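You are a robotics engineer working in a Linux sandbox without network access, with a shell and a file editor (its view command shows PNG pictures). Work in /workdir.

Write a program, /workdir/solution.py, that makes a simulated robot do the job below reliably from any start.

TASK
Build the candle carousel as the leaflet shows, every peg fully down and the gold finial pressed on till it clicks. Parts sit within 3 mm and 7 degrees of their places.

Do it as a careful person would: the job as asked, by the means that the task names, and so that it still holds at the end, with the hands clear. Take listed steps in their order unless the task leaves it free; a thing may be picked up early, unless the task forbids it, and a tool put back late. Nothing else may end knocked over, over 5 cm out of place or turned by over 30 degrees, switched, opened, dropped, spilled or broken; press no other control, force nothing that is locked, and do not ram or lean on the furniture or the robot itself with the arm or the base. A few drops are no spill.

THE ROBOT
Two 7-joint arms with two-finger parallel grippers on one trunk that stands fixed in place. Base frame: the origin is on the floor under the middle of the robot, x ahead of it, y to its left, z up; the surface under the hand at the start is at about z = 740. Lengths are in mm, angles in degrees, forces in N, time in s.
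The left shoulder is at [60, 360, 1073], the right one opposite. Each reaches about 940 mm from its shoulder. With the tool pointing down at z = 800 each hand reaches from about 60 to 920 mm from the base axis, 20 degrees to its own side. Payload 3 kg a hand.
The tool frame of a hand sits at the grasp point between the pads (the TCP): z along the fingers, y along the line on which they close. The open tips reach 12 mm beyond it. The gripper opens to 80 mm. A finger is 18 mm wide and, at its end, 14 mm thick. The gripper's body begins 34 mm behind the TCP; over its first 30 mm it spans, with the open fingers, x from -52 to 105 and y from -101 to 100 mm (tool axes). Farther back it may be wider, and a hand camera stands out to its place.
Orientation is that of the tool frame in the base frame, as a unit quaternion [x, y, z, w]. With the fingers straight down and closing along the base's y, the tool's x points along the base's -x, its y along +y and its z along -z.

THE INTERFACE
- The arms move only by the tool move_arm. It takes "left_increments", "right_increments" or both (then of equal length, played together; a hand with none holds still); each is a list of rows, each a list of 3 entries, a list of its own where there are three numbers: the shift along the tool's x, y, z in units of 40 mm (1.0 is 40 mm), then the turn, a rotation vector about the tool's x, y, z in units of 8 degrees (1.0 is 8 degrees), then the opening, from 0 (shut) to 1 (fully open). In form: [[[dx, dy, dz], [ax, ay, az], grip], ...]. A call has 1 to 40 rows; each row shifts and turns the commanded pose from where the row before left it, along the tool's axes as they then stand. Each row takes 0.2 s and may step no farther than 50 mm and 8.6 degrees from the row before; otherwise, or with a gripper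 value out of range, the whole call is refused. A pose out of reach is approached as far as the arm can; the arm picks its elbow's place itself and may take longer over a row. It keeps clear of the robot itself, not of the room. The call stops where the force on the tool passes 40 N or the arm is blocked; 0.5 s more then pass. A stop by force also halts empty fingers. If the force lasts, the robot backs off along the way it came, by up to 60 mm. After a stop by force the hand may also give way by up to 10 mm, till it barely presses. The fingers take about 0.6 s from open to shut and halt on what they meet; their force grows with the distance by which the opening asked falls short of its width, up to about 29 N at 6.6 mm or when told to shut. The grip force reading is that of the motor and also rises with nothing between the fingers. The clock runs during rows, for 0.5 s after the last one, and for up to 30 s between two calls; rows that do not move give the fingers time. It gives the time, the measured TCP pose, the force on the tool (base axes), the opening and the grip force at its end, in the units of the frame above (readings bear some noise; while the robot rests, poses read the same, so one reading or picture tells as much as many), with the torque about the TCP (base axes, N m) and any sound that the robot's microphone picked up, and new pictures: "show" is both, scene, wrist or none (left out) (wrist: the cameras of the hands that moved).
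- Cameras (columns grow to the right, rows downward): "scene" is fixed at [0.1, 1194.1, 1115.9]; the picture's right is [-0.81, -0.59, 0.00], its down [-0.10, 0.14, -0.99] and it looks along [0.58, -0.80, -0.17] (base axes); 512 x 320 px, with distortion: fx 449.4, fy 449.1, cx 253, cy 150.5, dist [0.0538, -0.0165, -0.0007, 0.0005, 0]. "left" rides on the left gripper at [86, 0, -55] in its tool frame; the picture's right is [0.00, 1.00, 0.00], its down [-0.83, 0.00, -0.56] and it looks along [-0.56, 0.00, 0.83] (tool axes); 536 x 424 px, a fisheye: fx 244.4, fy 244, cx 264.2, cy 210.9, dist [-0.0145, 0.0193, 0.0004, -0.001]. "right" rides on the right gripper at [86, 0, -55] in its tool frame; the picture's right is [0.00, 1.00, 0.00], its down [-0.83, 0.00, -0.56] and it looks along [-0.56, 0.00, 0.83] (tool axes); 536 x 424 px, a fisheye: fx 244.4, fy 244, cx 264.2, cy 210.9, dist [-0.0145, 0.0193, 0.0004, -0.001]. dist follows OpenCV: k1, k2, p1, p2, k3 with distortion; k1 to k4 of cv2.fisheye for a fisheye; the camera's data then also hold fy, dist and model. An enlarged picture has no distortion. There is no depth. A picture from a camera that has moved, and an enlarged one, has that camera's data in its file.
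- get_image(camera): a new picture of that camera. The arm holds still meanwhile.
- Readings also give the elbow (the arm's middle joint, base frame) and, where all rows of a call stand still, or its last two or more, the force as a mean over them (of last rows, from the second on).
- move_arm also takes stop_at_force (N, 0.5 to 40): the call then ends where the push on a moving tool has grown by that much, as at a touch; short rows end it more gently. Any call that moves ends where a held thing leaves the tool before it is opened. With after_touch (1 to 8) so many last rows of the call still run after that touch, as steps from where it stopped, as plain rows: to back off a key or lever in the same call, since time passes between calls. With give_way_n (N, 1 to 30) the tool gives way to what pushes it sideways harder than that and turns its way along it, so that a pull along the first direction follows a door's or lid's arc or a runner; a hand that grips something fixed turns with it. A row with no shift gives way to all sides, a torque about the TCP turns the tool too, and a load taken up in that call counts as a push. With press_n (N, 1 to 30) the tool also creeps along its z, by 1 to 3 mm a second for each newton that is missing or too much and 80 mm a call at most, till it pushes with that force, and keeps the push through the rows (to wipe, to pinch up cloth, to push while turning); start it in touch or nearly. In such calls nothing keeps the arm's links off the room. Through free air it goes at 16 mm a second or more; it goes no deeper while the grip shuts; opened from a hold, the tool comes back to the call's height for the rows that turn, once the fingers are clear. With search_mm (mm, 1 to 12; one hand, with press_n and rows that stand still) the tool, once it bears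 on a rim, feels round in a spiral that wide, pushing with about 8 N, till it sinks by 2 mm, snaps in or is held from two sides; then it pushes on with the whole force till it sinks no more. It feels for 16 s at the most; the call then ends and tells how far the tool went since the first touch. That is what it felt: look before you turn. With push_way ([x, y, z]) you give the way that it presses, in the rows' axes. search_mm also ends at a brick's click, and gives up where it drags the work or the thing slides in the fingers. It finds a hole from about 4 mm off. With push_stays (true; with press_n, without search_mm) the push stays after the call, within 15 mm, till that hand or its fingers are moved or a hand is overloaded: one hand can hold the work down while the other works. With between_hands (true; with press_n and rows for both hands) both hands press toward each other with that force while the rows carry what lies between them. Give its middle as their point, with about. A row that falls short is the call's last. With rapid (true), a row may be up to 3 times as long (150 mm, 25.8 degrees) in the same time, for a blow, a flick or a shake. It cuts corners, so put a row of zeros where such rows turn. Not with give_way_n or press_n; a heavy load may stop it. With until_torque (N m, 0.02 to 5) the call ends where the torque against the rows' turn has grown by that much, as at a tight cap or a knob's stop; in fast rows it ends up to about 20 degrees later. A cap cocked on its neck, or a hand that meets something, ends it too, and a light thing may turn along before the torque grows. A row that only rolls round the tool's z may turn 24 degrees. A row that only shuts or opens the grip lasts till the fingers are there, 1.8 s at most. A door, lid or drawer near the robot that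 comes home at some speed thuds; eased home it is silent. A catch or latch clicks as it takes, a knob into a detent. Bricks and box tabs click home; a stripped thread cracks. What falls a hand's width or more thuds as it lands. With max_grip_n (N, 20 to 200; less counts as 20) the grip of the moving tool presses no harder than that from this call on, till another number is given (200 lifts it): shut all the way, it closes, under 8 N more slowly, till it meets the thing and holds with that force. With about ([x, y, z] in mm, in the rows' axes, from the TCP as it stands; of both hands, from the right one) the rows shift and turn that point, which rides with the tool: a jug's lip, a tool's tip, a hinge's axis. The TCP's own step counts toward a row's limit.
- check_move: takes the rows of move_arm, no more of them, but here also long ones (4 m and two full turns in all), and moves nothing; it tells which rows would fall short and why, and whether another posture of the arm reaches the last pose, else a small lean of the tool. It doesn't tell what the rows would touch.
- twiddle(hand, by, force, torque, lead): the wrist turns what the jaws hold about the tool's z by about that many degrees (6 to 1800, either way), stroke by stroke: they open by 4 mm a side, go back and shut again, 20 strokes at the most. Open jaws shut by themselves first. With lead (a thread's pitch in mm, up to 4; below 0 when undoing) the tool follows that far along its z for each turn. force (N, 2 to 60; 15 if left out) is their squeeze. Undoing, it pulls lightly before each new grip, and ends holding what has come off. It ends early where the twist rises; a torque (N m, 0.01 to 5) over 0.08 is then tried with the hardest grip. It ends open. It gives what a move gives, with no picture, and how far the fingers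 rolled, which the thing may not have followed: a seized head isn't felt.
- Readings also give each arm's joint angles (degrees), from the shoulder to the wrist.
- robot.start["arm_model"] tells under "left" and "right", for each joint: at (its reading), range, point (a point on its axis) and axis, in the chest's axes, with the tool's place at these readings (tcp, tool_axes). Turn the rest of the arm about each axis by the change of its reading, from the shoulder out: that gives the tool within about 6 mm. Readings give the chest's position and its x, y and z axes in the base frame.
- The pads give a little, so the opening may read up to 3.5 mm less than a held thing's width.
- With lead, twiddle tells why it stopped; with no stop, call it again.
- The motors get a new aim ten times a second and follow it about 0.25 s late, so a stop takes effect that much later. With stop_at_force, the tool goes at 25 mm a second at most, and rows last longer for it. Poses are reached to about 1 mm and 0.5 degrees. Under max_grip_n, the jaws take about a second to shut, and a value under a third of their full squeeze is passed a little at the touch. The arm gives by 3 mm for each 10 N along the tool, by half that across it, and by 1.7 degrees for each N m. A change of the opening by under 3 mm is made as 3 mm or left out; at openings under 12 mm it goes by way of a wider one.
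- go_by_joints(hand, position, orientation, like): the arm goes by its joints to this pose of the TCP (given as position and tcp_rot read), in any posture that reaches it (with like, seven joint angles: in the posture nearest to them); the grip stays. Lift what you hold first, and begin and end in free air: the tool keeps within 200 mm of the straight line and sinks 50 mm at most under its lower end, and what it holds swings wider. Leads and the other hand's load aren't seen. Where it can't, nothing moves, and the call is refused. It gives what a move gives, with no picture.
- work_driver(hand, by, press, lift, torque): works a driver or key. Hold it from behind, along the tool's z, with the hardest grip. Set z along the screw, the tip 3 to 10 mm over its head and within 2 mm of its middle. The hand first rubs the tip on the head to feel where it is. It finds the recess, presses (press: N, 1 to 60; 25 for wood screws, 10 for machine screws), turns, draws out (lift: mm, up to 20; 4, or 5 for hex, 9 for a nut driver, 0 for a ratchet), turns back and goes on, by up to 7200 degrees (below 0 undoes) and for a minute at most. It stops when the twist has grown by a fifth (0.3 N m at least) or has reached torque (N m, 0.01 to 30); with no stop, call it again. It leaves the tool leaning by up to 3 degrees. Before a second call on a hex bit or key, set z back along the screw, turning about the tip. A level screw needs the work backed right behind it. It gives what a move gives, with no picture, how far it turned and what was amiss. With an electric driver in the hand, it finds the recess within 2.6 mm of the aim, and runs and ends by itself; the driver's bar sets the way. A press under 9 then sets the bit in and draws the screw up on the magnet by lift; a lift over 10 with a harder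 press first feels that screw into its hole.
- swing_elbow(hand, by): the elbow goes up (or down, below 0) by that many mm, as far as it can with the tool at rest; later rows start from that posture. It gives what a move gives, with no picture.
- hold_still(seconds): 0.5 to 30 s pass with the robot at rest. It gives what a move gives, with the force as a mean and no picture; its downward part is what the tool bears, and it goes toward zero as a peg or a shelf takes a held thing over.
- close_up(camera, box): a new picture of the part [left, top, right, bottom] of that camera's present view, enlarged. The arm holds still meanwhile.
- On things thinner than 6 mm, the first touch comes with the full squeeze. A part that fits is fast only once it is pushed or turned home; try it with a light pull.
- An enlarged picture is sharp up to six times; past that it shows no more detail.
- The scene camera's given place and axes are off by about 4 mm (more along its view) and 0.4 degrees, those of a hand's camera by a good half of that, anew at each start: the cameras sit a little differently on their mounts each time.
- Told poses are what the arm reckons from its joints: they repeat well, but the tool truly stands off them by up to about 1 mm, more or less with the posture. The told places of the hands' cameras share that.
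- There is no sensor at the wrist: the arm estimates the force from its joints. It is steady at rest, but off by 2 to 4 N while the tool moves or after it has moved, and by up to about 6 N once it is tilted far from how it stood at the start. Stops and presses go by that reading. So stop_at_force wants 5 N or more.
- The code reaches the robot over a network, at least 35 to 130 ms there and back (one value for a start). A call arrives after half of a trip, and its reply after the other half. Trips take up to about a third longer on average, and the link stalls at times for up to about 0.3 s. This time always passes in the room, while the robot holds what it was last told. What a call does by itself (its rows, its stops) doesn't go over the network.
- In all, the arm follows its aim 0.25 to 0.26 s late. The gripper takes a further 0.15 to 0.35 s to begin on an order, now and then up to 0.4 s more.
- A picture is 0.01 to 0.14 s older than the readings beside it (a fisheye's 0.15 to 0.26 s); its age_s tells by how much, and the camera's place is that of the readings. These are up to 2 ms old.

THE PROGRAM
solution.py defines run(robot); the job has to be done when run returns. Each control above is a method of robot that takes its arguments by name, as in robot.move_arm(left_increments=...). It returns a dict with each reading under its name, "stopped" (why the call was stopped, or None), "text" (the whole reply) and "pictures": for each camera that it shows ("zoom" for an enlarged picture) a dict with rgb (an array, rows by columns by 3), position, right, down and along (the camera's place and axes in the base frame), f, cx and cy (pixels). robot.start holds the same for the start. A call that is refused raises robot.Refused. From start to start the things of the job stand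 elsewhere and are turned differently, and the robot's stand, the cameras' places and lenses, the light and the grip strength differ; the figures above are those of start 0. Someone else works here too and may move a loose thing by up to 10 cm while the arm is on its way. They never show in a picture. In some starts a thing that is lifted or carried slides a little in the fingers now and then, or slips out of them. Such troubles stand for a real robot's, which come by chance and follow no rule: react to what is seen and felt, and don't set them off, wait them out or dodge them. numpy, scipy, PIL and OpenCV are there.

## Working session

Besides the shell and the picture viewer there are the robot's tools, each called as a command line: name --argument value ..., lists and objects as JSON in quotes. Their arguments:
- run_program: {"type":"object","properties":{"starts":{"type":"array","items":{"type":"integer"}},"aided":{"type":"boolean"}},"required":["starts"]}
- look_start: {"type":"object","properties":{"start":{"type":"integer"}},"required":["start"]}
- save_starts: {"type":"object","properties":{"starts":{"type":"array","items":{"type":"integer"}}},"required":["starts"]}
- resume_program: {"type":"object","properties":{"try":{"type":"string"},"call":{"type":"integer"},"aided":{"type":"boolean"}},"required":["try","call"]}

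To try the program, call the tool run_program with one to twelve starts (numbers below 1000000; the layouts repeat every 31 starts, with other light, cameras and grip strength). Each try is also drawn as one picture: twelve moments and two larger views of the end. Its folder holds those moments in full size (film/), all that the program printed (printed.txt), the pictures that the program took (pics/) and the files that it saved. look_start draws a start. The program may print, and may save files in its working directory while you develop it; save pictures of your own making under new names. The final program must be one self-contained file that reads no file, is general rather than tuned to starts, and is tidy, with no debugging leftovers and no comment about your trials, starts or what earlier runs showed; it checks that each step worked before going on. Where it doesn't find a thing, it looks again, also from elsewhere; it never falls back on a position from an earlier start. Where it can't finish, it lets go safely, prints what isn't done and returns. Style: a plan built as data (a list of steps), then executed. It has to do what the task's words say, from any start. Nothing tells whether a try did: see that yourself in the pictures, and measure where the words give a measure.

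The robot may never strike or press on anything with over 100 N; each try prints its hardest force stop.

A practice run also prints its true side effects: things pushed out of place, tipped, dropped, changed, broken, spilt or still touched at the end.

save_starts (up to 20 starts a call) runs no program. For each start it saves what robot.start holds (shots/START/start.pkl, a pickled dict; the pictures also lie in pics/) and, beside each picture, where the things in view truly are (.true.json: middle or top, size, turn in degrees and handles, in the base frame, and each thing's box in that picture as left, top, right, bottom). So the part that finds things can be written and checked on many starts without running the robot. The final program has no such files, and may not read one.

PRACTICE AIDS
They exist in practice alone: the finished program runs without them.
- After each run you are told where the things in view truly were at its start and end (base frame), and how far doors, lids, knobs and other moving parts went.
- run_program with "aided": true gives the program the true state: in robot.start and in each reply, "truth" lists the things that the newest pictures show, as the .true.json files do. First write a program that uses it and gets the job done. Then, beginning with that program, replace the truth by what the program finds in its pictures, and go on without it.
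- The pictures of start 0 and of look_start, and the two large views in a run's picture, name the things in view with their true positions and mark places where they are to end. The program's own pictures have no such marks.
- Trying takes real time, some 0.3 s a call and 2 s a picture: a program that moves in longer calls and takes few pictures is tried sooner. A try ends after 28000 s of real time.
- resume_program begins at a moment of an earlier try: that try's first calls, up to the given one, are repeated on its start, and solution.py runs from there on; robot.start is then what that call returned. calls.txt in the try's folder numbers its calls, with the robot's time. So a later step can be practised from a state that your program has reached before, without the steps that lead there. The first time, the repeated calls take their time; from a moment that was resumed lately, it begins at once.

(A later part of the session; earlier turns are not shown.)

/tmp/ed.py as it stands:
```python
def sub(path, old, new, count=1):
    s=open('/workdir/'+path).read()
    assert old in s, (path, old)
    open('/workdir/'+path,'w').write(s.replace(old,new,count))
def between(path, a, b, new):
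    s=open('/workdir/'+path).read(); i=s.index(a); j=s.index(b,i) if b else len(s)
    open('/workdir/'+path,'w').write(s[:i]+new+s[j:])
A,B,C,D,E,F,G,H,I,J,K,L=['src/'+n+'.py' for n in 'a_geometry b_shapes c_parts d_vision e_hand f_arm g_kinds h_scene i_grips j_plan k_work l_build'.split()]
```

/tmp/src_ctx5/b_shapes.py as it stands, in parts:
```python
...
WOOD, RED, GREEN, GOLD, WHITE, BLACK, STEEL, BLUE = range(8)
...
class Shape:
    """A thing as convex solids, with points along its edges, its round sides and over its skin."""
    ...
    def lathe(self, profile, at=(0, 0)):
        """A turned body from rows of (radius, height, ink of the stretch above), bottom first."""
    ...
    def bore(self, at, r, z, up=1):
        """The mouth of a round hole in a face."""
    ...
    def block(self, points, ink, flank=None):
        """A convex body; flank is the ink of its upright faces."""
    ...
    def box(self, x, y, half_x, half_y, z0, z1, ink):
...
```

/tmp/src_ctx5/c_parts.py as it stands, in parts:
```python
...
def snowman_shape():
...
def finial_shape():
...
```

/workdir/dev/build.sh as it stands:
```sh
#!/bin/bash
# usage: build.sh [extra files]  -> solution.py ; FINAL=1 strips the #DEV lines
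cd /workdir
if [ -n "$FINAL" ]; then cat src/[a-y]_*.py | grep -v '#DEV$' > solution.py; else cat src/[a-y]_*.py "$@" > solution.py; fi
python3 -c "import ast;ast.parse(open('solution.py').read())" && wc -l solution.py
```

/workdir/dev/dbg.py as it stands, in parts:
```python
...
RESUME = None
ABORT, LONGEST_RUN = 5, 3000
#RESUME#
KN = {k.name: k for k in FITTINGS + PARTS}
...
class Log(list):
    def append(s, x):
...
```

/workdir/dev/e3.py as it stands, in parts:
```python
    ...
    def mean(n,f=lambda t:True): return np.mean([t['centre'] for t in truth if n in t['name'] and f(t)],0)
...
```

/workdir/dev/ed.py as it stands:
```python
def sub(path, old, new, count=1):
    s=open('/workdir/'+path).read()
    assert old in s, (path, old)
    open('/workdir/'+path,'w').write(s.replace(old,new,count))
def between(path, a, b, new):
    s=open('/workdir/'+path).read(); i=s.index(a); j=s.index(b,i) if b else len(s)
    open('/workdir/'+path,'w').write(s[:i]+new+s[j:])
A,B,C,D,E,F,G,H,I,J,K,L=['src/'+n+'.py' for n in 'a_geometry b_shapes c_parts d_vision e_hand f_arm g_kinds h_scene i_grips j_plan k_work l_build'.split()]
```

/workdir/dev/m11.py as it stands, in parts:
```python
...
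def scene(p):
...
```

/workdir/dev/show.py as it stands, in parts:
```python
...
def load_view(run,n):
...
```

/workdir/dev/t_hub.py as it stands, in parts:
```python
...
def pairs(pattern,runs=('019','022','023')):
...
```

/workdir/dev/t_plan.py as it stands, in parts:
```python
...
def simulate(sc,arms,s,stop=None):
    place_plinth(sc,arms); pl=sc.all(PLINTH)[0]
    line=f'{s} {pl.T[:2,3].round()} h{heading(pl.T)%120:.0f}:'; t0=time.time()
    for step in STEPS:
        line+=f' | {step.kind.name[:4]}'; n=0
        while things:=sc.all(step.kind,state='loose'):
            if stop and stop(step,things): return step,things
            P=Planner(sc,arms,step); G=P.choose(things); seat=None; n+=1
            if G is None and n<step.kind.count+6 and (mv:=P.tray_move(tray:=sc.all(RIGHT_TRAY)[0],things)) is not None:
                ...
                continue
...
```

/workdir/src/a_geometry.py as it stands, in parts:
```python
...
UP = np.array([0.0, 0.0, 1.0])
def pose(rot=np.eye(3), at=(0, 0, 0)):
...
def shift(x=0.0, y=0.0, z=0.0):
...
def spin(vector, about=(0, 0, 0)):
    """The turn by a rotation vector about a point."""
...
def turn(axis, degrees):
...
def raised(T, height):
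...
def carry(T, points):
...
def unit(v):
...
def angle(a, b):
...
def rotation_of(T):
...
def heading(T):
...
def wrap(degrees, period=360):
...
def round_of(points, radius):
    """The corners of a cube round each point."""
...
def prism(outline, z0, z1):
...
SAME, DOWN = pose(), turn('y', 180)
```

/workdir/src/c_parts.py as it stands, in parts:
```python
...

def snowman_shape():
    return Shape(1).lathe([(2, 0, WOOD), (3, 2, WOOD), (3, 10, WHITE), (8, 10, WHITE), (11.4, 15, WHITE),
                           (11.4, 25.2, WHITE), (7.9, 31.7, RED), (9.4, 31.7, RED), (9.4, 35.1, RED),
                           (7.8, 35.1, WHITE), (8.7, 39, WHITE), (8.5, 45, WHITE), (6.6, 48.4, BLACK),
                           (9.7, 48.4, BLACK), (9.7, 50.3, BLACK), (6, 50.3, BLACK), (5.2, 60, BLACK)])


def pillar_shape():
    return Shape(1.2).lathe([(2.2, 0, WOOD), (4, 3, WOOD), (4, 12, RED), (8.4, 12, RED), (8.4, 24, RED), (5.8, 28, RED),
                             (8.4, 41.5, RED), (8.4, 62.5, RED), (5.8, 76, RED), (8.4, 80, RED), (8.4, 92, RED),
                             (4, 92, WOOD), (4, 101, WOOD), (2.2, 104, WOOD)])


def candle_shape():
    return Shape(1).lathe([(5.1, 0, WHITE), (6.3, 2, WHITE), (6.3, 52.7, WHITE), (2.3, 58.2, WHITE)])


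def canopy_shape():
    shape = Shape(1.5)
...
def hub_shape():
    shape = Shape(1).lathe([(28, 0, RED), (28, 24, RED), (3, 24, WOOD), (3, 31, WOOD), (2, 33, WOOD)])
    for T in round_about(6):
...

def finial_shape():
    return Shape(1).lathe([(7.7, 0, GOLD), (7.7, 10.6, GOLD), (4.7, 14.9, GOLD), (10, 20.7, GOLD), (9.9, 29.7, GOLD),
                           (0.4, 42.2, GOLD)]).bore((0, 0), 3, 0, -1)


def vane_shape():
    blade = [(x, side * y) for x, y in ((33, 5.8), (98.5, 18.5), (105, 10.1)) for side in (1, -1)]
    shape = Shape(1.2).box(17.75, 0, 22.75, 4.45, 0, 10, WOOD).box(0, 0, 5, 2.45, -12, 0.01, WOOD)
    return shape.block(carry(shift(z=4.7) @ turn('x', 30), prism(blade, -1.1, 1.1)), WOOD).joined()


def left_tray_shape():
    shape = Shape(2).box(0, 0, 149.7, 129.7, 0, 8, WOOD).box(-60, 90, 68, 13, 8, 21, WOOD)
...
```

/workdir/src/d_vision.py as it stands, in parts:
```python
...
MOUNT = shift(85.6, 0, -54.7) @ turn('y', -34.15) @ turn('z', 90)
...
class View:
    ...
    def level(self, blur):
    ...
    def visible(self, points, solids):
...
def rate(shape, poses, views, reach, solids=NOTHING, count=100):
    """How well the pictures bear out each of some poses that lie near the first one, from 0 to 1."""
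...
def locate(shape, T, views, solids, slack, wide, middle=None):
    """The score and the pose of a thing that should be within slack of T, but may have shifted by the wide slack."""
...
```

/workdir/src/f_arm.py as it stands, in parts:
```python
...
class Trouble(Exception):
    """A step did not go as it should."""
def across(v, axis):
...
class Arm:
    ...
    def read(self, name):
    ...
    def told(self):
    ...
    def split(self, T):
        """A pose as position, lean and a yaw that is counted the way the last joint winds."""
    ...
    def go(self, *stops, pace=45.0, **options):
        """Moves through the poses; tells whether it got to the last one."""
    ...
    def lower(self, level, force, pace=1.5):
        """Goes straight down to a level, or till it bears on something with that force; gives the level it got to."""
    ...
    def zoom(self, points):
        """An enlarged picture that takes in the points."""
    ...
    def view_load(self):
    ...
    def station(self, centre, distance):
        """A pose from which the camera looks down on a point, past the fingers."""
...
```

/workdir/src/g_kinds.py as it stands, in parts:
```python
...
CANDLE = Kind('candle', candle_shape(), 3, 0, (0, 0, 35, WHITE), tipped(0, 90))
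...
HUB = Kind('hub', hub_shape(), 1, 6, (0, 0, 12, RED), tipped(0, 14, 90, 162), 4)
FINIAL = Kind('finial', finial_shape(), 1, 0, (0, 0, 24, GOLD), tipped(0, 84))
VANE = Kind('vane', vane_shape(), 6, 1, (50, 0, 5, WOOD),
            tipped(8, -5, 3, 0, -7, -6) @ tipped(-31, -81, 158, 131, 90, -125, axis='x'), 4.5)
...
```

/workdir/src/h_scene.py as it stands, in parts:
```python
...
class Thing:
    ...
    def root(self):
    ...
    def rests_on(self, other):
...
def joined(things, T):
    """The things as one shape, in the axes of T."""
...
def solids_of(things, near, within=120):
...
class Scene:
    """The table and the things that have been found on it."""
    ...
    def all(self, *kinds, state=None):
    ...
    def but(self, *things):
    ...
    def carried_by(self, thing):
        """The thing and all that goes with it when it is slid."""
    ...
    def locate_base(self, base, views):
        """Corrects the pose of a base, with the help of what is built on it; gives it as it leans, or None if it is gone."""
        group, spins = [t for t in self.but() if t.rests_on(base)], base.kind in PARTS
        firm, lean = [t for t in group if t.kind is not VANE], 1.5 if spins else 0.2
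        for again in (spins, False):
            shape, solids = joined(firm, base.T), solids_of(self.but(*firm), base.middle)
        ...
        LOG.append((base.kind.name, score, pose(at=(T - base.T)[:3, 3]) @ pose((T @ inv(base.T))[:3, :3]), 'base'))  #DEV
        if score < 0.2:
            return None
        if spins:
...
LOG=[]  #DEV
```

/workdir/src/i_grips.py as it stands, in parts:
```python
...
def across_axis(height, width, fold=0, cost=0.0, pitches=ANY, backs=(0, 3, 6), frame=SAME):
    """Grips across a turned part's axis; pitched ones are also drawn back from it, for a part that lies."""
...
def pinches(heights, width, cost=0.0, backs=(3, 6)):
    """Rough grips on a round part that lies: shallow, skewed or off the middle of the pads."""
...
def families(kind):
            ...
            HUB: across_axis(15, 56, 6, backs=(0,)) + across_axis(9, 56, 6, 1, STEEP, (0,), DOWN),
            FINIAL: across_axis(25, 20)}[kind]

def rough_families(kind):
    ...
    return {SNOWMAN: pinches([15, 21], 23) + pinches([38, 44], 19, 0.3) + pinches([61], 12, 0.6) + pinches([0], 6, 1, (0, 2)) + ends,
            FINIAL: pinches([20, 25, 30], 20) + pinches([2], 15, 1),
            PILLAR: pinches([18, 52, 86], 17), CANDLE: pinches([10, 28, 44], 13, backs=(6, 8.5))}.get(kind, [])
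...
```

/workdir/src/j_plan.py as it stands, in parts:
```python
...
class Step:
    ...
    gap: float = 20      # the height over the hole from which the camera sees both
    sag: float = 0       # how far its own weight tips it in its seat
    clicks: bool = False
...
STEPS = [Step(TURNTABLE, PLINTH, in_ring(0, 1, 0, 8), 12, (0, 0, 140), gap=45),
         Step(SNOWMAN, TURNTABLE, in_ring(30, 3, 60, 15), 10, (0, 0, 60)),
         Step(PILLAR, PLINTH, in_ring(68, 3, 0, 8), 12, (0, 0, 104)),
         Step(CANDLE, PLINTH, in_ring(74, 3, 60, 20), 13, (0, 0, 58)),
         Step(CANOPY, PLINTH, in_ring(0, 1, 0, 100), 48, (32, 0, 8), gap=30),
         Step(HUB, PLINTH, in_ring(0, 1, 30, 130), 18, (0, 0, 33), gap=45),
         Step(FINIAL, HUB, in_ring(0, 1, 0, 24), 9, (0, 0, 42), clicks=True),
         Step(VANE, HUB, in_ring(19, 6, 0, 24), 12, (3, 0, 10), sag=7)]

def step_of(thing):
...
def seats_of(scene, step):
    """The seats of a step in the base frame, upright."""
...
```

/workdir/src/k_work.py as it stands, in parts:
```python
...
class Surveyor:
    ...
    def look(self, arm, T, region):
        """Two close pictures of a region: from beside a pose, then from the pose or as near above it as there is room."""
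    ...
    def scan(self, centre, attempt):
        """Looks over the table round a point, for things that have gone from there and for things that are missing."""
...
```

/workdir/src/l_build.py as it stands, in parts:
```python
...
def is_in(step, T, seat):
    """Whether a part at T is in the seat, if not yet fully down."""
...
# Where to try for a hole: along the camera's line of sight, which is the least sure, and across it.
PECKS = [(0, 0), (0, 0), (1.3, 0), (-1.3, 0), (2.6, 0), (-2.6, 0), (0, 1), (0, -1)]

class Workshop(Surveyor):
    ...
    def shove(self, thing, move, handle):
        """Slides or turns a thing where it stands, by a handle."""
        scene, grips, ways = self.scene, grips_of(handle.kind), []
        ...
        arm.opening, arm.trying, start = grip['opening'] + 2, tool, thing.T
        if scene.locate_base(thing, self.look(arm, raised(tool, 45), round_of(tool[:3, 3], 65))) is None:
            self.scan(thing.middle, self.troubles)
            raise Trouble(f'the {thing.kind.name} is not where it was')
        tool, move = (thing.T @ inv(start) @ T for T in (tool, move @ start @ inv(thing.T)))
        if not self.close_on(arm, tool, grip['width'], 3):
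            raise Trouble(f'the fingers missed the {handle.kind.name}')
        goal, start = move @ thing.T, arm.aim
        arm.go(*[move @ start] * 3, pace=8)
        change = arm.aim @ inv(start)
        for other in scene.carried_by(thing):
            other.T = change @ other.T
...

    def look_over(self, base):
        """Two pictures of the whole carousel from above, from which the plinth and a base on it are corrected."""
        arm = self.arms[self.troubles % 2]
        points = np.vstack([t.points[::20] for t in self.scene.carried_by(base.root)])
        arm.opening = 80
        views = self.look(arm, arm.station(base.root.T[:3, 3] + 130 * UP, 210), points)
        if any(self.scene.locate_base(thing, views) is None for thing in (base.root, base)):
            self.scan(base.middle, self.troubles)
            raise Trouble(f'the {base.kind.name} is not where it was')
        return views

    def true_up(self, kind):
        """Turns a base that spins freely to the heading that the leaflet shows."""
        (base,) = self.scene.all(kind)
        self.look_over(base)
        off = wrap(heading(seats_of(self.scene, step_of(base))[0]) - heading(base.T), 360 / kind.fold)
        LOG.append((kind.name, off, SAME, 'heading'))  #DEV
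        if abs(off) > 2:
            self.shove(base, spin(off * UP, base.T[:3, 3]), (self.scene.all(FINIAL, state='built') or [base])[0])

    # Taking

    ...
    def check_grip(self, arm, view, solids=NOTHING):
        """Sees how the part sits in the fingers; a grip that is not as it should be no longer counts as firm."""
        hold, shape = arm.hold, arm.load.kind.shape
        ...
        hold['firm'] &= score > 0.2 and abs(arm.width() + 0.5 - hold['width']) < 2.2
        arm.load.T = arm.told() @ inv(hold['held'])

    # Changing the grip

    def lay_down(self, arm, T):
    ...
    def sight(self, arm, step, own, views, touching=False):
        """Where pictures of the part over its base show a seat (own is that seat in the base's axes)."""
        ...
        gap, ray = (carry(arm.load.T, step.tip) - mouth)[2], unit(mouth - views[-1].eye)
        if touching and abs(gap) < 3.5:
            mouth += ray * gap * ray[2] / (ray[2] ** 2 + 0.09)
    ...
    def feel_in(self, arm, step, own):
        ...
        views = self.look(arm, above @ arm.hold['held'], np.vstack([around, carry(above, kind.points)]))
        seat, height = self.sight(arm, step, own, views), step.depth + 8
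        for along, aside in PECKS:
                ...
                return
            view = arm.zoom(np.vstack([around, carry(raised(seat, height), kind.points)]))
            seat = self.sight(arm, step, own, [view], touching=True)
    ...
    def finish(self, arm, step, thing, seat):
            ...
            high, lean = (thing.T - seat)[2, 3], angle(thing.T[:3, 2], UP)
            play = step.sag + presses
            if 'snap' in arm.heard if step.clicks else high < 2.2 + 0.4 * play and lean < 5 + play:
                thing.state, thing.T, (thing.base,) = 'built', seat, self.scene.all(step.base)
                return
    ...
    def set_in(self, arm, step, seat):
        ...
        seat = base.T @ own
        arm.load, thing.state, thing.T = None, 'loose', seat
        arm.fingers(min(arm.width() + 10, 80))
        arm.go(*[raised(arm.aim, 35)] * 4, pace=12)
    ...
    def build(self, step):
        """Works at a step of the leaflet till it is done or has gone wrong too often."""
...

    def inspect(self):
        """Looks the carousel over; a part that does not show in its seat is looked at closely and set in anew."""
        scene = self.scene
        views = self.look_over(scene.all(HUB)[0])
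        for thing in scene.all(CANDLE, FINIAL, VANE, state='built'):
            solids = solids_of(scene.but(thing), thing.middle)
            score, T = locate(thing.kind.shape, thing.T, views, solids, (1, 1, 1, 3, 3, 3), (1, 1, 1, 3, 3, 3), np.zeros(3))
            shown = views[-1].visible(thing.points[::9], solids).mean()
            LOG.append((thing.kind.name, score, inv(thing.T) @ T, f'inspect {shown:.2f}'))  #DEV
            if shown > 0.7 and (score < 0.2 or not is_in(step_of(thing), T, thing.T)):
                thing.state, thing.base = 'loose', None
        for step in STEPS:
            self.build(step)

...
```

View /workdir/view/a.png

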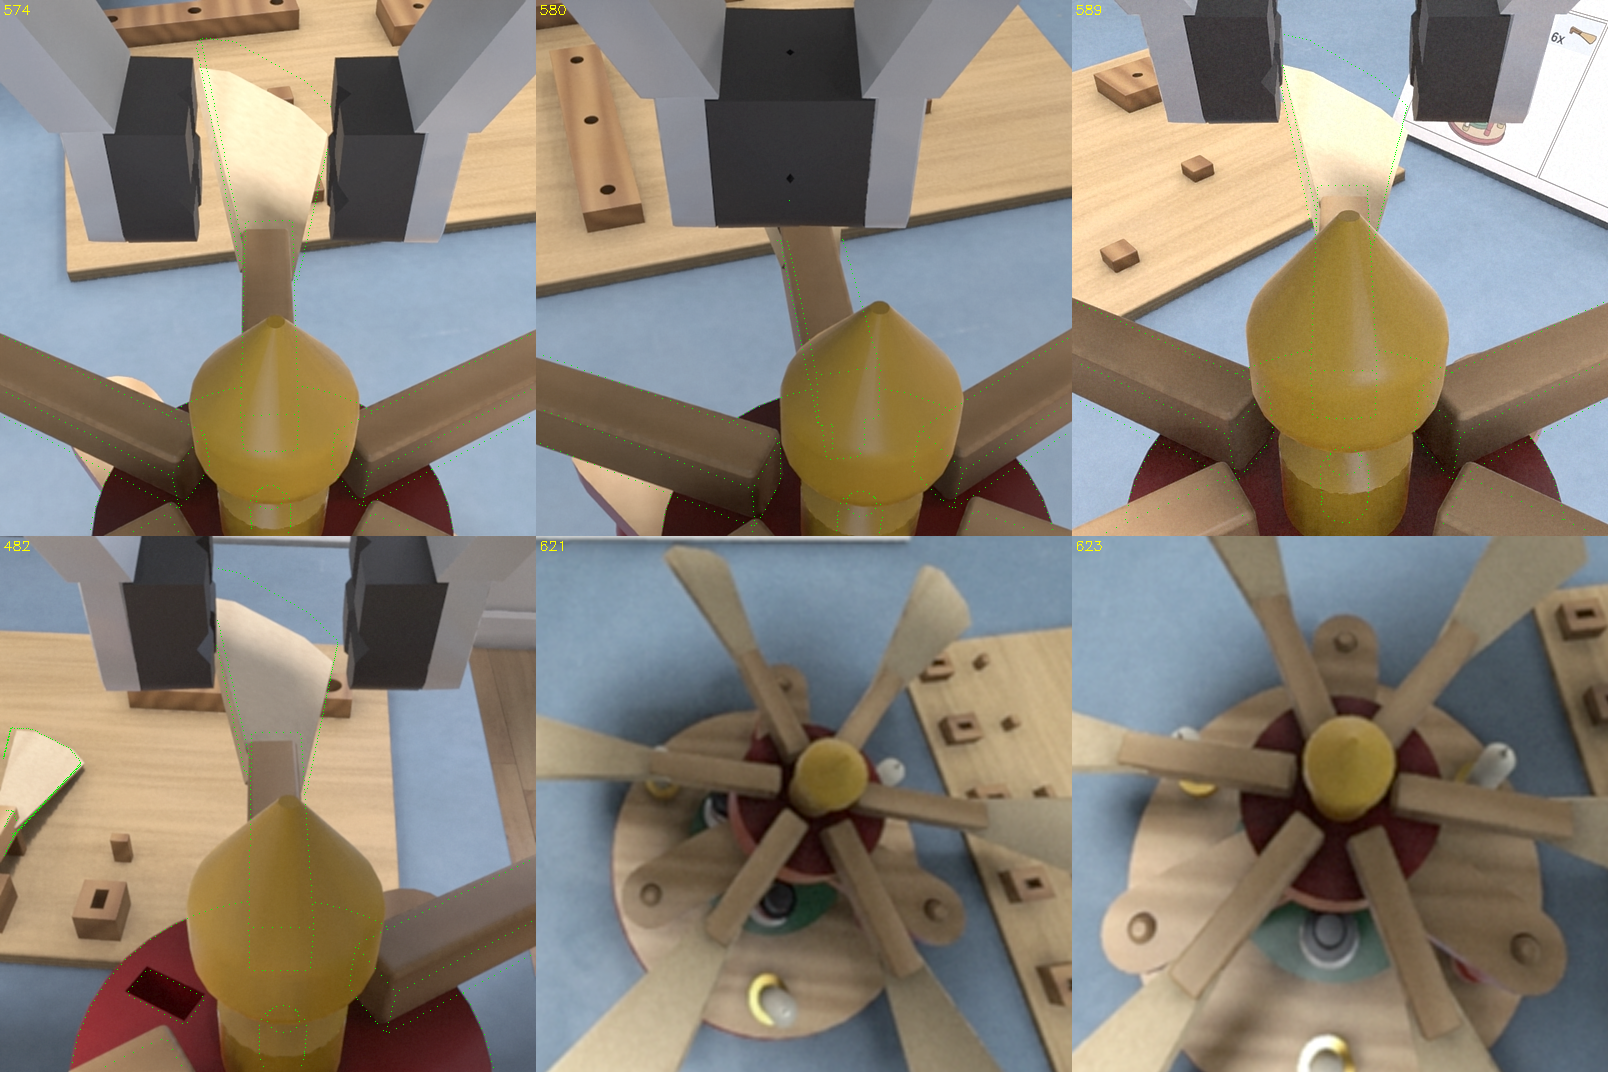

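```bash
cd /workdir && cat > /tmp/e.py <<'EOF'
exec(open('/workdir/dev/ed.py').read())
between(C,"def snowman_shape","def canopy_shape",'''def snowman_shape():
    return Shape(1).lathe([(2, 0, WOOD), (3, 2, WOOD), (3, 10, WHITE), (7.7, 10, WHITE), (11.45, 15.3, WHITE),
                           (11.45, 26, WHITE), (8.1, 31.9, RED), (9.3, 31.9, RED), (9.3, 35.4, RED),
                           (7.7, 35.4, WHITE), (8.9, 39, WHITE), (8.5, 45, WHITE), (6.6, 48.2, BLACK),
                           (9.75, 48.2, BLACK), (9.75, 50.2, BLACK), (6.15, 50.2, BLACK), (5.5, 60, BLACK)])


def pillar_shape():
    return Shape(1.2).lathe([(2, 0, WOOD), (4, 3, WOOD), (4, 12, RED), (8.45, 12, RED), (8.45, 23.8, RED), (6, 28.3, RED),
                             (8.4, 41.8, RED), (8.4, 62.2, RED), (6, 75.7, RED), (8.45, 80.2, RED), (8.45, 92, RED),
                             (4, 92, WOOD), (4, 101, WOOD), (2, 104, WOOD)])


def candle_shape():
    return Shape(1).lathe([(5.1, 0, WHITE), (6.4, 2, WHITE), (6.4, 52.9, WHITE), (2.4, 58.2, WHITE)])


''')
sub(C,"[(28, 0, RED), (28, 24, RED),","[(27.85, 0, RED), (27.85, 24, RED),")
between(C,"def finial_shape","def left_tray_shape",'''def finial_shape():
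    return Shape(1).lathe([(7.95, 0, GOLD), (7.95, 11, GOLD), (5.1, 14.9, GOLD), (10.45, 21.1, GOLD), (10.45, 30, GOLD),
                           (0.7, 42.2, GOLD)]).bore((0, 0), 3.3, 0, -1)


def vane_shape():
    blade = [(x, side * y) for x, y in ((35.4, 5.8), (99.1, 18.45), (104.7, 10)) for side in (1, -1)]
    shape = Shape(1.2).box(17.75, 0, 22.75, 4.4, 0, 9.9, WOOD).box(0, 0, 5, 2.45, -12, 0.01, WOOD)
    return shape.block(carry(shift(z=4.75) @ turn('x', 29), prism(blade, -1.15, 1.15)), WOOD).joined()


''')
sub(I,"FINIAL: across_axis(25, 20)}","FINIAL: across_axis(25, 21)}")
sub(I,"FINIAL: pinches([20, 25, 30], 20) + pinches([2], 15, 1)","FINIAL: pinches([20, 25, 30], 21) + pinches([2], 16, 1)")
sub(J,"(3, 0, 10), sag=7)]","(3, 0, 10), sag=2)]")
sub(J,"# how far its own weight tips it in its seat","# by how many degrees its own weight tips it in its seat")
sub(L,"play = step.sag + presses","play = 3 * step.sag + presses")
sub(L,"thing.state, thing.T, (thing.base,) = 'built', seat, self.scene.all(step.base)","thing.state, thing.T, (thing.base,) = 'built', seat @ turn('y', step.sag), self.scene.all(step.base)")
sub(L,"arm.load, thing.state, thing.T = None, 'loose', seat\n","arm.load, thing.state, thing.T = None, 'loose', seat @ turn('y', step.sag)\n")
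EOF
python3 /tmp/e.py && cat > dev/t_base.py <<'EOF'
exec(open('/workdir/dev/t_hub.py').read().split("\nif __name__")[0])
P=pairs(r"inspect|true_up|shove \['hub",('023',))
for run,ns in P:
    views=[load_view(run,n) for n in ns]; st=views[-1].st
    sc=Scene(); th=sc.things=[Thing(KN[n],T,s) for n,T,s,b in st['things']]
    for t,r in zip(th,st['things']): t.base=None if r[3] is None else th[r[3]]
    if len(sc.all(VANE,state='built'))<6: continue
    for t in sc.all(VANE): t.T=t.T@turn('y',2)
    hub=sc.all(HUB)[0]; group=[t for t in th if t.rests_on(hub)]; line=f'{run} {ns} '
    for firm in ([t for t in group if t.kind is not VANE],group):
        shape,solids=joined(firm,hub.T),solids_of(sc.but(*firm),hub.middle)
        s,T=locate(shape,hub.T,views,solids,(2,2,.7,1.5,1.5,3),(5,5,.7,1.5,1.5,8))
        line+=f'| {s:.2f} {rate(shape,T[None],views,1.2,solids,1500)[0]:.2f} {(T-hub.T)[:3,3].round(1)} {rotation_of(T@inv(hub.T)).round(1)}'
        s,T=locate(shape,shift(30,20)@hub.T,views,solids,(2,2,.7,1.5,1.5,3),(5,5,.7,1.5,1.5,8)); line+=f' junk {s:.2f} {rate(shape,T[None],views,1.2,solids,1500)[0]:.2f}'
    print(line)
EOF
timeout 500 python3 dev/t_base.py
```

```text
023_start0 ['621', '623'] | 0.50 0.47 [-0.   0.1 -0.1] [2.  0.1 0.1] junk 0.02 0.02| 0.51 0.57 [0.2 0.1 0.5] [ 2.2 -0.   0.1] junk 0.02 0.04
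023_start0 ['625', '627'] | 0.48 0.46 [0.  0.2 0.4] [ 2.1  0.1 -0.1] junk 0.02 0.02| 0.51 0.57 [0.2 0.2 1. ] [ 2.2 -0.1  0.3] junk 0.03 0.04
023_start0 ['630', '632'] | 0.21 0.18 [-0.3  0.4  0.4] [ 2.4 -0.7  0. ] junk 0.02 0.02| 0.38 0.41 [-0.9  0.4  1.3] [2.3 0.1 0.3] junk 0.05 0.05
023_start0 ['651', '653'] | 0.30 0.30 [0.2 0.4 0.4] [1.9 0.1 0.2] junk 0.01 0.02| 0.56 0.61 [0.6 0.6 0.9] [ 2.1 -0.1  0.2] junk 0.03 0.04
023_start0 ['658', '660'] | 0.10 0.09 [-0.9 -0.4 -0.2] [ 2.2 -0.1 -0.2] junk 0.01 0.01| 0.38 0.38 [-1.1 -0.4  0.7] [2.2 0.2 0.3] junk 0.04 0.04
023_start0 ['677', '679'] | 0.48 0.46 [ 0.4  0.1 -0. ] [2.1 0.2 0. ] junk 0.02 0.02| 0.49 0.56 [0.7 0.  0.4] [ 2.2 -0.   0.2] junk 0.03 0.04
023_start0 ['682', '684'] | 0.15 0.14 [-0.3 -0.3  0.2] [ 2.  -0.3  0. ] junk 0.02 0.01| 0.38 0.38 [-0.4 -0.2  1.1] [2.3 0.1 0.6] junk 0.03 0.04
023_start28 ['623', '625'] | 0.44 0.42 [ 0.9 -0.1 -0.3] [ 0.9 -1.6 -0. ] junk 0.02 0.02| 0.54 0.59 [ 1.2  0.1 -0.2] [ 1.2 -1.6  0.5] junk 0.03 0.04
023_start28 ['627', '629'] | 0.40 0.40 [-0.   0.1 -0.1] [ 0.9 -1.6  0.3] junk 0.02 0.02| 0.54 0.59 [0.3 0.2 0.2] [ 1.2 -1.5  0.4] junk 0.03 0.04
023_start28 ['634', '636'] | 0.18 0.16 [-0.4  1.2 -0.4] [ 1.5 -1.6 -0. ] junk 0.01 0.01| 0.43 0.43 [-0.7  1.1 -0.1] [ 1.4 -1.6 -0.2] junk 0.09 0.09
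023_start28 ['653', '655'] | 0.46 0.48 [-0.3  0.9 -0.7] [ 0.8 -1.5 -1.2] junk 0.01 0.02| 0.52 0.63 [ 0.1  0.9 -0.5] [ 0.9 -1.8 -0.1] junk 0.03 0.04
023_start28 ['658', '660'] | 0.23 0.23 [-0.2  1.  -0. ] [ 1.7 -1.4  0. ] junk 0.01 0.02| 0.44 0.47 [-0.4  0.6  0.5] [ 1.5 -1.5 -0.2] junk 0.02 0.03
023_start3 ['576', '578'] | 0.29 0.31 [ 0.1  0.4 -0.2] [ 0.2  0.1 -0. ] junk 0.02 0.03| 0.56 0.64 [0.7 0.5 0.5] [ 0.3 -0.1 -0.1] junk 0.10 0.15
023_start3 ['580', '582'] | 0.26 0.29 [-0.4 -0.   0.3] [ 0.1 -0.1  0.1] junk 0.01 0.02| 0.54 0.63 [0.3 0.1 0.6] [ 0.4 -0.2  0. ] junk 0.08 0.12
```

```bash
cd /workdir && cat > /tmp/e.py <<'EOF'
exec(open('/workdir/dev/ed.py').read())
sub(H,"""        firm, lean = [t for t in group if t.kind is not VANE], 1.5 if spins else 0.2
""","""        whole = base.kind is HUB and len(self.all(VANE, state='built')) == VANE.count
        firm, lean = [t for t in group if whole or t.kind is not VANE], 1.5 if spins else 0.2
""")
sub(H,"        if score < 0.2:\n            return None","        if score < 0.17:\n            return None")
# shove levels the thing as it turns it
sub(L,"""        if scene.locate_base(thing, self.look(arm, raised(tool, 45), round_of(tool[:3, 3], 65))) is None:
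""","""        if (seen := scene.locate_base(thing, self.look(arm, raised(tool, 45), round_of(tool[:3, 3], 65)))) is None:
""")
sub(L,"""        tool, move = (thing.T @ inv(start) @ T for T in (tool, move @ start @ inv(thing.T)))
""","""        tool, goal = seen @ inv(start) @ tool, thing.T @ inv(start) @ move @ start
""")
sub(L,"""        goal, start = move @ thing.T, arm.aim
        arm.go(*[move @ start] * 3, pace=8)
        change = arm.aim @ inv(start)
""","""        start = arm.aim
        arm.go(*[goal @ inv(seen) @ start] * 3, pace=8)
        change = arm.aim @ inv(start) @ seen @ inv(thing.T)
""")
sub(L,'"""Slides or turns a thing where it stands, by a handle."""','"""Slides or turns a thing where it stands, by a handle, and leaves it level."""')
between(L,"    def look_over","    # Taking",'''    def look_over(self, base):
        """Two pictures of the whole carousel from above, and the pose of a base on it, as it leans."""
        arm = self.arms[self.troubles % 2]
        points = np.vstack([t.points[::20] for t in self.scene.carried_by(base.root)])
        arm.opening = 80
        views = self.look(arm, arm.station(base.root.T[:3, 3] + 130 * UP, 210), points)
        if self.scene.locate_base(base.root, views) is None or (T := self.scene.locate_base(base, views)) is None:
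            self.scan(base.middle, self.troubles)
            raise Trouble(f'the {base.kind.name} is not where it was')
        return views, T

    def true_up(self, kind):
        """Turns a base that spins freely to the heading that the leaflet shows, and levels it."""
        (base,) = self.scene.all(kind)
        lean = angle(self.look_over(base)[1][:3, 2], UP)
        off = wrap(heading(seats_of(self.scene, step_of(base))[0]) - heading(base.T), 360 / kind.fold)
        LOG.append((kind.name, off, SAME, f'heading lean {lean:.1f}'))  #DEV
        if abs(off) > 2 or lean > 1.2:
            self.shove(base, spin(off * UP, base.T[:3, 3]), (self.scene.all(FINIAL, state='built') or [base])[0])

''')
sub(L,"""        arm.load.T = arm.told() @ inv(hold['held'])

    # Changing""","""        arm.load.T = arm.told() @ inv(hold['held'])
        return score > 0.3

    # Changing""")
sub(L,'"""Sees how the part sits in the fingers; a grip that is not as it should be no longer counts as firm."""','"""Sees how the part sits in the fingers, and tells if it shows well; a grip that is amiss is no longer firm."""')
sub(L,"if touching and abs(gap) < 3.5:","if touching and abs(gap) < 6:")
sub(L,"PECKS = [(0, 0), (0, 0), (1.3, 0), (-1.3, 0), (2.6, 0), (-2.6, 0), (0, 1), (0, -1)]",
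 "PECKS = np.array([(0, 0), (-1.3, 0), (1.3, 0), (-2.6, 0), (2.6, 0), (0, 1.2), (0, -1.2), (-3.9, 0), (3.9, 0)])")
between(L,"        seat, height = self.sight(arm, step, own, views), step.depth + 8","            view = arm.zoom(np.vstack([around",'''        seat, height, tried = self.sight(arm, step, own, views), step.depth + 8, [np.zeros(3)]
        for _ in PECKS:
            tool = seat @ arm.hold['held']
            way = unit(across((seat - tool @ MOUNT)[:3, 3], UP))
            starts = pose(at=PECKS @ [way, np.cross(UP, way)] + height * UP) @ tool
            start = starts[norm((starts[:, None, :3, 3] - tried)[..., :2], axis=2).min(1).clip(0, 0.6).argmax()]
            top = max(start[2, 3], arm.aim[2, 3])
            arm.go(*[raised(T, top - T[2, 3]) for T in (arm.aim, start, start)], start, start, pace=12)
            height = arm.lower(tool[2, 3] - 2, 5) - tool[2, 3]
            tried.append(arm.told()[:3, 3])
            LOG.append((kind.name, height, pose(at=(arm.told() - start)[:3, 3] * (1, 1, 0)), f'down {((start - tool)[:3, 3] @ way):.1f} {((start - tool)[:3, 3] @ np.cross(UP, way)):.1f} ' + arm.heard))  #DEV
            if height < min(step.depth, 12) - 4.5:
                if kind is VANE and self.check_grip(arm, arm.view_load(), solids_of(scene.but(), seat[:3, 3])):
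                    if angle(arm.load.T[:3, 2], UP) > 9:
                        raise Trouble(f'the {kind.name} has tipped in the fingers')
                return
''')
between(L,"    def inspect","        for step in STEPS:\n            self.build(step)",'''    def inspect(self):
        """Looks the carousel over; a part that does not show in its seat is looked at closely and set in anew."""
        scene, (hub,) = self.scene, self.scene.all(HUB)
        views, leaning = self.look_over(hub)
        for thing in scene.all(CANDLE, FINIAL, VANE, state='built'):
            solids, slack = solids_of(scene.but(thing), thing.middle), (1, 1, 1, 2, 2, 2)
            seat = leaning @ inv(hub.T) @ thing.T if thing.base is hub else thing.T
            score, T = locate(thing.kind.shape, seat, views, solids, slack, slack, np.zeros(3))
            shown = views[-1].visible(thing.points[::9], solids).mean()
            LOG.append((thing.kind.name, score, inv(seat) @ T, f'inspect {shown:.2f}'))  #DEV
            if shown > 0.6 and (score < 0.17 or (thing.kind is VANE and not is_in(step_of(thing), T, seat))):
                thing.state, thing.base = 'loose', None
''')
EOF
python3 /tmp/e.py && cat dev/t_plan.py dev/par.sh
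```

```text
exec(open('dev/t_find.py').read().split("if __name__")[0])
def place_plinth(sc,arms):
    pl=sc.all(PLINTH)[0]
    if 'plinth_move' in globals(): pl.T=plinth_move(sc,arms)@pl.T; return
    p=pl.T[:2,3]; mid=np.mean([t.T[1,3] for t in sc.all(LEFT_TRAY,RIGHT_TRAY)]); y=np.clip(0,mid-50,mid+50); pl.T[:2,3]=min(p[0],60+np.sqrt(720**2-(360+abs(y))**2)),y
def simulate(sc,arms,s,stop=None):
    place_plinth(sc,arms); pl=sc.all(PLINTH)[0]
    line=f'{s} {pl.T[:2,3].round()} h{heading(pl.T)%120:.0f}:'; t0=time.time()
    for step in STEPS:
        line+=f' | {step.kind.name[:4]}'; n=0
        while things:=sc.all(step.kind,state='loose'):
            if stop and stop(step,things): return step,things
            P=Planner(sc,arms,step); G=P.choose(things); seat=None; n+=1
            if G is None and n<step.kind.count+6 and (mv:=P.tray_move(tray:=sc.all(RIGHT_TRAY)[0],things)) is not None:
                line+=f' SLIDE{mv[:2,3]}'
                for o in sc.carried_by(tray): o.T=mv@o.T
                continue
            if G and n<step.kind.count+6:
                t=G.thing; arm=G.arm; arm.load,arm.hold,t.state=t,G.grip.copy(),'held'
                line+=f' {arm.side[0]}{angle(G.tool[:3,2],-UP):.0f}'+(f'w{G.grip["width"]}' if step.kind in (VANE,SNOWMAN) else '')+(f'r{apart(G.grip["tool"],G.grip["held"])[1]:.0f}' if apart(G.grip["tool"],G.grip["held"])[1]>1 else '')+('^' if step.kind is VANE and t.T[2,2]<.99 else '')+('' if G.grip['firm'] else '~')
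                P=Planner(sc,arms,step); T=None
                for _ in range(3):
                    seat=P.seat_for(arm,G.seat)
                    if seat is not None:
                        line+=f'/{angle((seat@arm.hold["held"])[:3,2],-UP):.0f}'+('B' if blindness(step,arm.hold)>1 else ''); break
                    T=P.laying(arm,True)
                    if T is not None: break
                    way=P.handover(arm)
                    if way is None: T=P.laying(arm,False); line+='!' if T is not None else '!!'; T=P.laying(arm,anyhow=True) if T is None else T; break
                    arm.load=None; arm=arms[arm is arms[0]]; arm.load,arm.hold=t,way[1]; line+=f'>H{way[1]["width"]}'
                arm.load=None
                if seat is None:
                    if T is not None:
                        line+=f'>L{T[:2,3].round()}'; t.T,t.state=surfaced(t.kind,raised(T,-12),T[:3,3]+1000*UP,sc.but()),'loose'; continue
                    line+='>STUCK'; seat=P.seats[0]
            else:
                t=things[0]; seat=P.seats[0]; line+=f' NONE{t.middle.round()}t{angle(t.T[:3,2],UP):.0f}'
            t.T=seat; t.state='built'; t.base=sc.all(step.base)[0]
    print(line,f'{time.time()-t0:.0f}s',flush=True)
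if __name__=='__main__':
  for s in map(int,sys.argv[1:]):
    simulate(load_scene(f'/tmp/scene{s}.pkl'),[arm_of(s,k) for k in ('left','right')],s)
#!/bin/bash
# usage: par.sh script starts...   (two processes)
cd /workdir; export OMP_NUM_THREADS=1; f=$1; shift; a=(); b=(); i=0
for s in "$@"; do if ((i++%2)); then b+=($s); else a+=($s); fi; done
timeout 560 python3 $f "${a[@]}" > /tmp/p1.txt 2>&1 & timeout 560 python3 $f "${b[@]}" > /tmp/p2.txt 2>&1; wait; cat /tmp/p1.txt /tmp/p2.txt
```

```bash
cd /workdir && sed -i 's/^ABORT, LONGEST_RUN = 5, 3000/ABORT, LONGEST_RUN = 7, 3000/' dev/dbg.py && dev/build.sh dev/dbg.py && ls /tmp/scene*.pkl && (nohup dev/par.sh dev/t_plan.py 0 1 2 4 6 10 11 18 21 23 27 29 > /tmp/plan.txt 2>&1 &)
```

```text
2269 solution.py
/tmp/scene0.pkl
/tmp/scene1.pkl
/tmp/scene10.pkl
/tmp/scene11.pkl
/tmp/scene13.pkl
/tmp/scene18.pkl
/tmp/scene19.pkl
/tmp/scene2.pkl
/tmp/scene21.pkl
/tmp/scene23.pkl
/tmp/scene27.pkl
/tmp/scene28.pkl
/tmp/scene29.pkl
/tmp/scene4.pkl
/tmp/scene6.pkl
```

run_program --starts '[33,42,54]'

```text
start 33: the program ran to its end; ended at 1237 s after 738 calls; force stops 0; side effects: cc man0 on the floor; picture: runs/024_start33/film.png
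truly, at the start (base frame, mm): carousel plinth middle [761.0, 140.0, 756.0], turned -179.0 degrees; carousel turntable middle [920.0, 492.0, 807.0], turned -88.0 degrees; carousel snowman middle [588.0, 552.0, 770.0], turned -170.0 degrees; carousel snowman middle [704.0, 402.0, 762.0], turned -100.0 degrees; carousel snowman middle [628.0, 327.0, 778.0], turned 151.0 degrees; carousel pillar middle [630.0, 540.0, 801.0], turned -90.0 degrees; carousel pillar middle [685.0, 540.0, 801.0], turned -90.0 degrees; carousel pillar middle [740.0, 540.0, 801.0], turned -90.0 degrees; carousel canopy middle [767.0, 398.0, 760.0], turned -90.0 degrees; vane hub middle [859.0, -253.0, 764.0], turned -114.0 degrees; carousel vane middle [594.0, -74.0, 763.0], turned -91.0 degrees; carousel vane middle [644.0, -75.0, 763.0], turned -91.0 degrees; carousel vane middle [644.0, -249.0, 758.0], turned -22.0 degrees; carousel vane middle [717.0, -33.0, 750.0], turned -97.0 degrees; carousel vane middle [794.0, -77.0, 763.0], turned -91.0 degrees; carousel vane middle [844.0, -78.0, 763.0], turned -91.0 degrees
truly, at the end (base frame, mm): carousel plinth middle [637.0, 114.0, 756.0], turned -179.0 degrees; carousel turntable middle [637.0, 114.0, 818.0], turned -178.0 degrees; carousel snowman middle [611.0, 98.0, 793.0], turned -113.0 degrees; carousel snowman middle [636.0, 143.0, 793.0], turned 165.0 degrees; carousel pillar middle [630.0, 540.0, 801.0], turned -90.0 degrees; carousel pillar middle [685.0, 540.0, 801.0], turned -90.0 degrees; carousel pillar middle [740.0, 540.0, 801.0], turned -90.0 degrees; carousel canopy middle [767.0, 398.0, 760.0], turned -90.0 degrees; vane hub middle [859.0, -253.0, 764.0], turned -114.0 degrees; carousel vane middle [594.0, -74.0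, 763.0], turned -91.0 degrees; carousel vane middle [644.0, -75.0, 763.0], turned -91.0 degrees; carousel vane middle [644.0, -249.0, 758.0], turned -22.0 degrees; carousel vane middle [717.0, -33.0, 750.0], turned -97.0 degrees; carousel vane middle [794.0, -77.0, 763.0], turned -91.0 degrees; carousel vane middle [844.0, -78.0, 763.0], turned -91.0 degrees; thin candle middle [602.0, -195.0, 777.0], turned -91.0 degrees
a part slipped out of the left hand.
a snowman is not where it was.
a snowman was not found.
a snowman was not found.
a snowman was not found.
a snowman was not found.
a snowman was not found.
~^^^^^^^^^^^^^^^^^^^^^^^^
  File "solution.py", line 2093, in attempt
    action(self, *arguments)
    ~~~~~~^^^^^^^^^^^^^^^^^^
  File "solution.py", line 2075, in advance
    self.look_for(step.kind)
    ~~~~~~~~~~~~~^^^^^^^^^^^
  File "solution.py", line 2233, in f
    if self.troubles >= ABORT or time.time() - T0 > LONGEST_RUN or max([t.layings for t in self.scene.things] + [0]) > 3: raise RuntimeError('dev abort')
                                                                                                                          ^^^^^^^^^^^^^^^^^^^^^^^^^^^^^^^
RuntimeError: dev abort

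built 3 real 2227

start 42: the program ran to its end; ended at 1179 s after 649 calls; force stops 0; side effects: none; picture: runs/024_start42/film.png
truly, at the start (base frame, mm): carousel plinth middle [778.0, -1.0, 756.0], turned 161.0 degrees; carousel turntable middle [890.0, 364.0, 810.0], turned -19.0 degrees; carousel snowman middle [730.0, 334.0, 759.0], turned -38.0 degrees; carousel snowman middle [843.0, 242.0, 778.0], turned -124.0 degrees; carousel snowman middle [703.0, 400.0, 778.0], turned -179.0 degrees; carousel pillar middle [597.0, 365.0, 801.0], turned -90.0 degrees; carousel pillar middle [652.0, 365.0, 801.0], turned -90.0 degrees; carousel pillar middle [707.0, 364.0, 801.0], turned -90.0 degrees; carousel canopy middle [733.0, 222.0, 760.0], turned -90.0 degrees; vane hub middle [837.0, -417.0, 764.0], turned -74.0 degrees; carousel vane middle [582.0, -277.0, 754.0], turned 92.0 degrees; carousel vane middle [656.0, -254.0, 763.0], turned -94.0 degrees; carousel vane middle [706.0, -258.0, 763.0], turned -94.0 degrees; carousel vane middle [607.0, -448.0, 749.0], turned -19.0 degrees; carousel vane middle [805.0, -266.0, 763.0], turned -94.0 degrees; carousel vane middle [855.0, -270.0, 763.0], turned -94.0 degrees
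truly, at the end (base frame, mm): carousel plinth middle [683.0, -1.0, 756.0], turned 160.0 degrees; carousel turntable middle [683.0, -2.0, 818.0], turned -78.0 degrees; carousel snowman middle [703.0, -24.0, 793.0], turned 18.0 degrees; carousel snowman middle [654.0, -8.0, 793.0], turned -43.0 degrees; carousel snowman middle [692.0, 27.0, 793.0], turned 161.0 degrees; carousel pillar middle [750.0, 11.0, 800.0], turned -71.0 degrees; carousel pillar middle [639.0, 51.0, 800.0], turned -67.0 degrees; carousel pillar middle [660.0, -66.0, 800.0], turned -29.0 degrees; carousel canopy middle [677.0, -18.0, 844.0], turned 160.0 degrees; vane hub middle [683.0, -1.0, 885.0], turned -20.0 degrees; carousel vane middle [631.0, -45.0, 893.0], turned -140.0 degrees; carousel vane middle [619.0, 22.0, 892.0], turned 160.0 degrees; carousel vane middle [747.0, -25.0, 893.0], turned -20.0 degrees; carousel vane middle [736.0, 43.0, 892.0], turned 40.0 degrees; carousel vane middle [695.0, -69.0, 893.0], turned -80.0 degrees; carousel vane middle [672.0, 66.0, 892.0], turned 100.0 degrees
The carousel is built.
built 19 real 1934

start 54: the program ran to its end; ended at 1213 s after 664 calls; force stops 0; side effects: none; picture: runs/024_start54/film.png
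truly, at the start (base frame, mm): carousel plinth middle [729.0, -34.0, 756.0], turned 20.0 degrees; carousel turntable middle [804.0, 375.0, 818.0], turned 103.0 degrees; carousel snowman middle [585.0, 273.0, 778.0], turned -179.0 degrees; carousel snowman middle [680.0, 407.0, 778.0], turned 128.0 degrees; carousel snowman middle [585.0, 234.0, 778.0], turned 96.0 degrees; carousel pillar middle [619.0, 371.0, 801.0], turned -91.0 degrees; carousel pillar middle [674.0, 370.0, 801.0], turned -91.0 degrees; carousel pillar middle [729.0, 368.0, 801.0], turned -91.0 degrees; carousel canopy middle [753.0, 226.0, 760.0], turned -91.0 degrees; vane hub middle [884.0, -393.0, 763.0], turned 12.0 degrees; carousel vane middle [555.0, -255.0, 751.0], turned 65.0 degrees; carousel vane middle [656.0, -247.0, 763.0], turned -92.0 degrees; carousel vane middle [683.0, -445.0, 750.0], turned -38.0 degrees; carousel vane middle [756.0, -250.0, 763.0], turned -92.0 degrees; carousel vane middle [806.0, -251.0, 763.0], turned -92.0 degrees; carousel vane middle [856.0, -253.0, 763.0], turned -92.0 degrees
truly, at the end (base frame, mm): carousel plinth middle [678.0, -9.0, 756.0], turned 20.0 degrees; carousel turntable middle [678.0, -9.0, 818.0], turned 21.0 degrees; carousel snowman middle [697.0, 14.0, 793.0], turned -74.0 degrees; carousel snowman middle [649.0, -5.0, 793.0], turned 150.0 degrees; carousel snowman middle [689.0, -37.0, 793.0], turned 108.0 degrees; carousel pillar middle [745.0, -21.0, 800.0], turned 121.0 degrees; carousel pillar middle [655.0, 55.0, 800.0], turned -96.0 degrees; carousel pillar middle [634.0, -61.0, 800.0], turned -124.0 degrees; carousel canopy middle [667.0, -22.0, 844.0], turned 140.0 degrees; vane hub middle [679.0, -9.0, 886.0],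 turned -39.0 degrees; carousel vane middle [638.0, -27.0, 815.0], turned -155.0 degrees; carousel vane middle [626.0, 34.0, 891.0], turned 141.0 degrees; carousel vane middle [742.0, 16.0, 891.0], turned 21.0 degrees; carousel vane middle [689.0, 59.0, 889.0], turned 81.0 degrees; carousel vane middle [732.0, -52.0, 894.0], turned -39.0 degrees; carousel vane middle [856.0, -253.0, 762.0], turned -92.0 degrees
there is no way to take a pillar.
there is no way to take a pillar.
a hub is not where it was.
the fingers missed a vane.
the vane does not show in its seat.
a vane is not where it was.
a vane is not where it was.
~^^^^^^^^^^^^^^^^^^^^^^^^
  File "solution.py", line 2093, in attempt
    action(self, *arguments)
    ~~~~~~^^^^^^^^^^^^^^^^^^
  File "solution.py", line 2075, in advance
    self.look_for(step.kind)
    ~~~~~~~~~~~~~^^^^^^^^^^^
  File "solution.py", line 2233, in f
    if self.troubles >= ABORT or time.time() - T0 > LONGEST_RUN or max([t.layings for t in self.scene.things] + [0]) > 3: raise RuntimeError('dev abort')
                                                                                                                          ^^^^^^^^^^^^^^^^^^^^^^^^^^^^^^^
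RuntimeError: dev abort

built 17 real 1930
```

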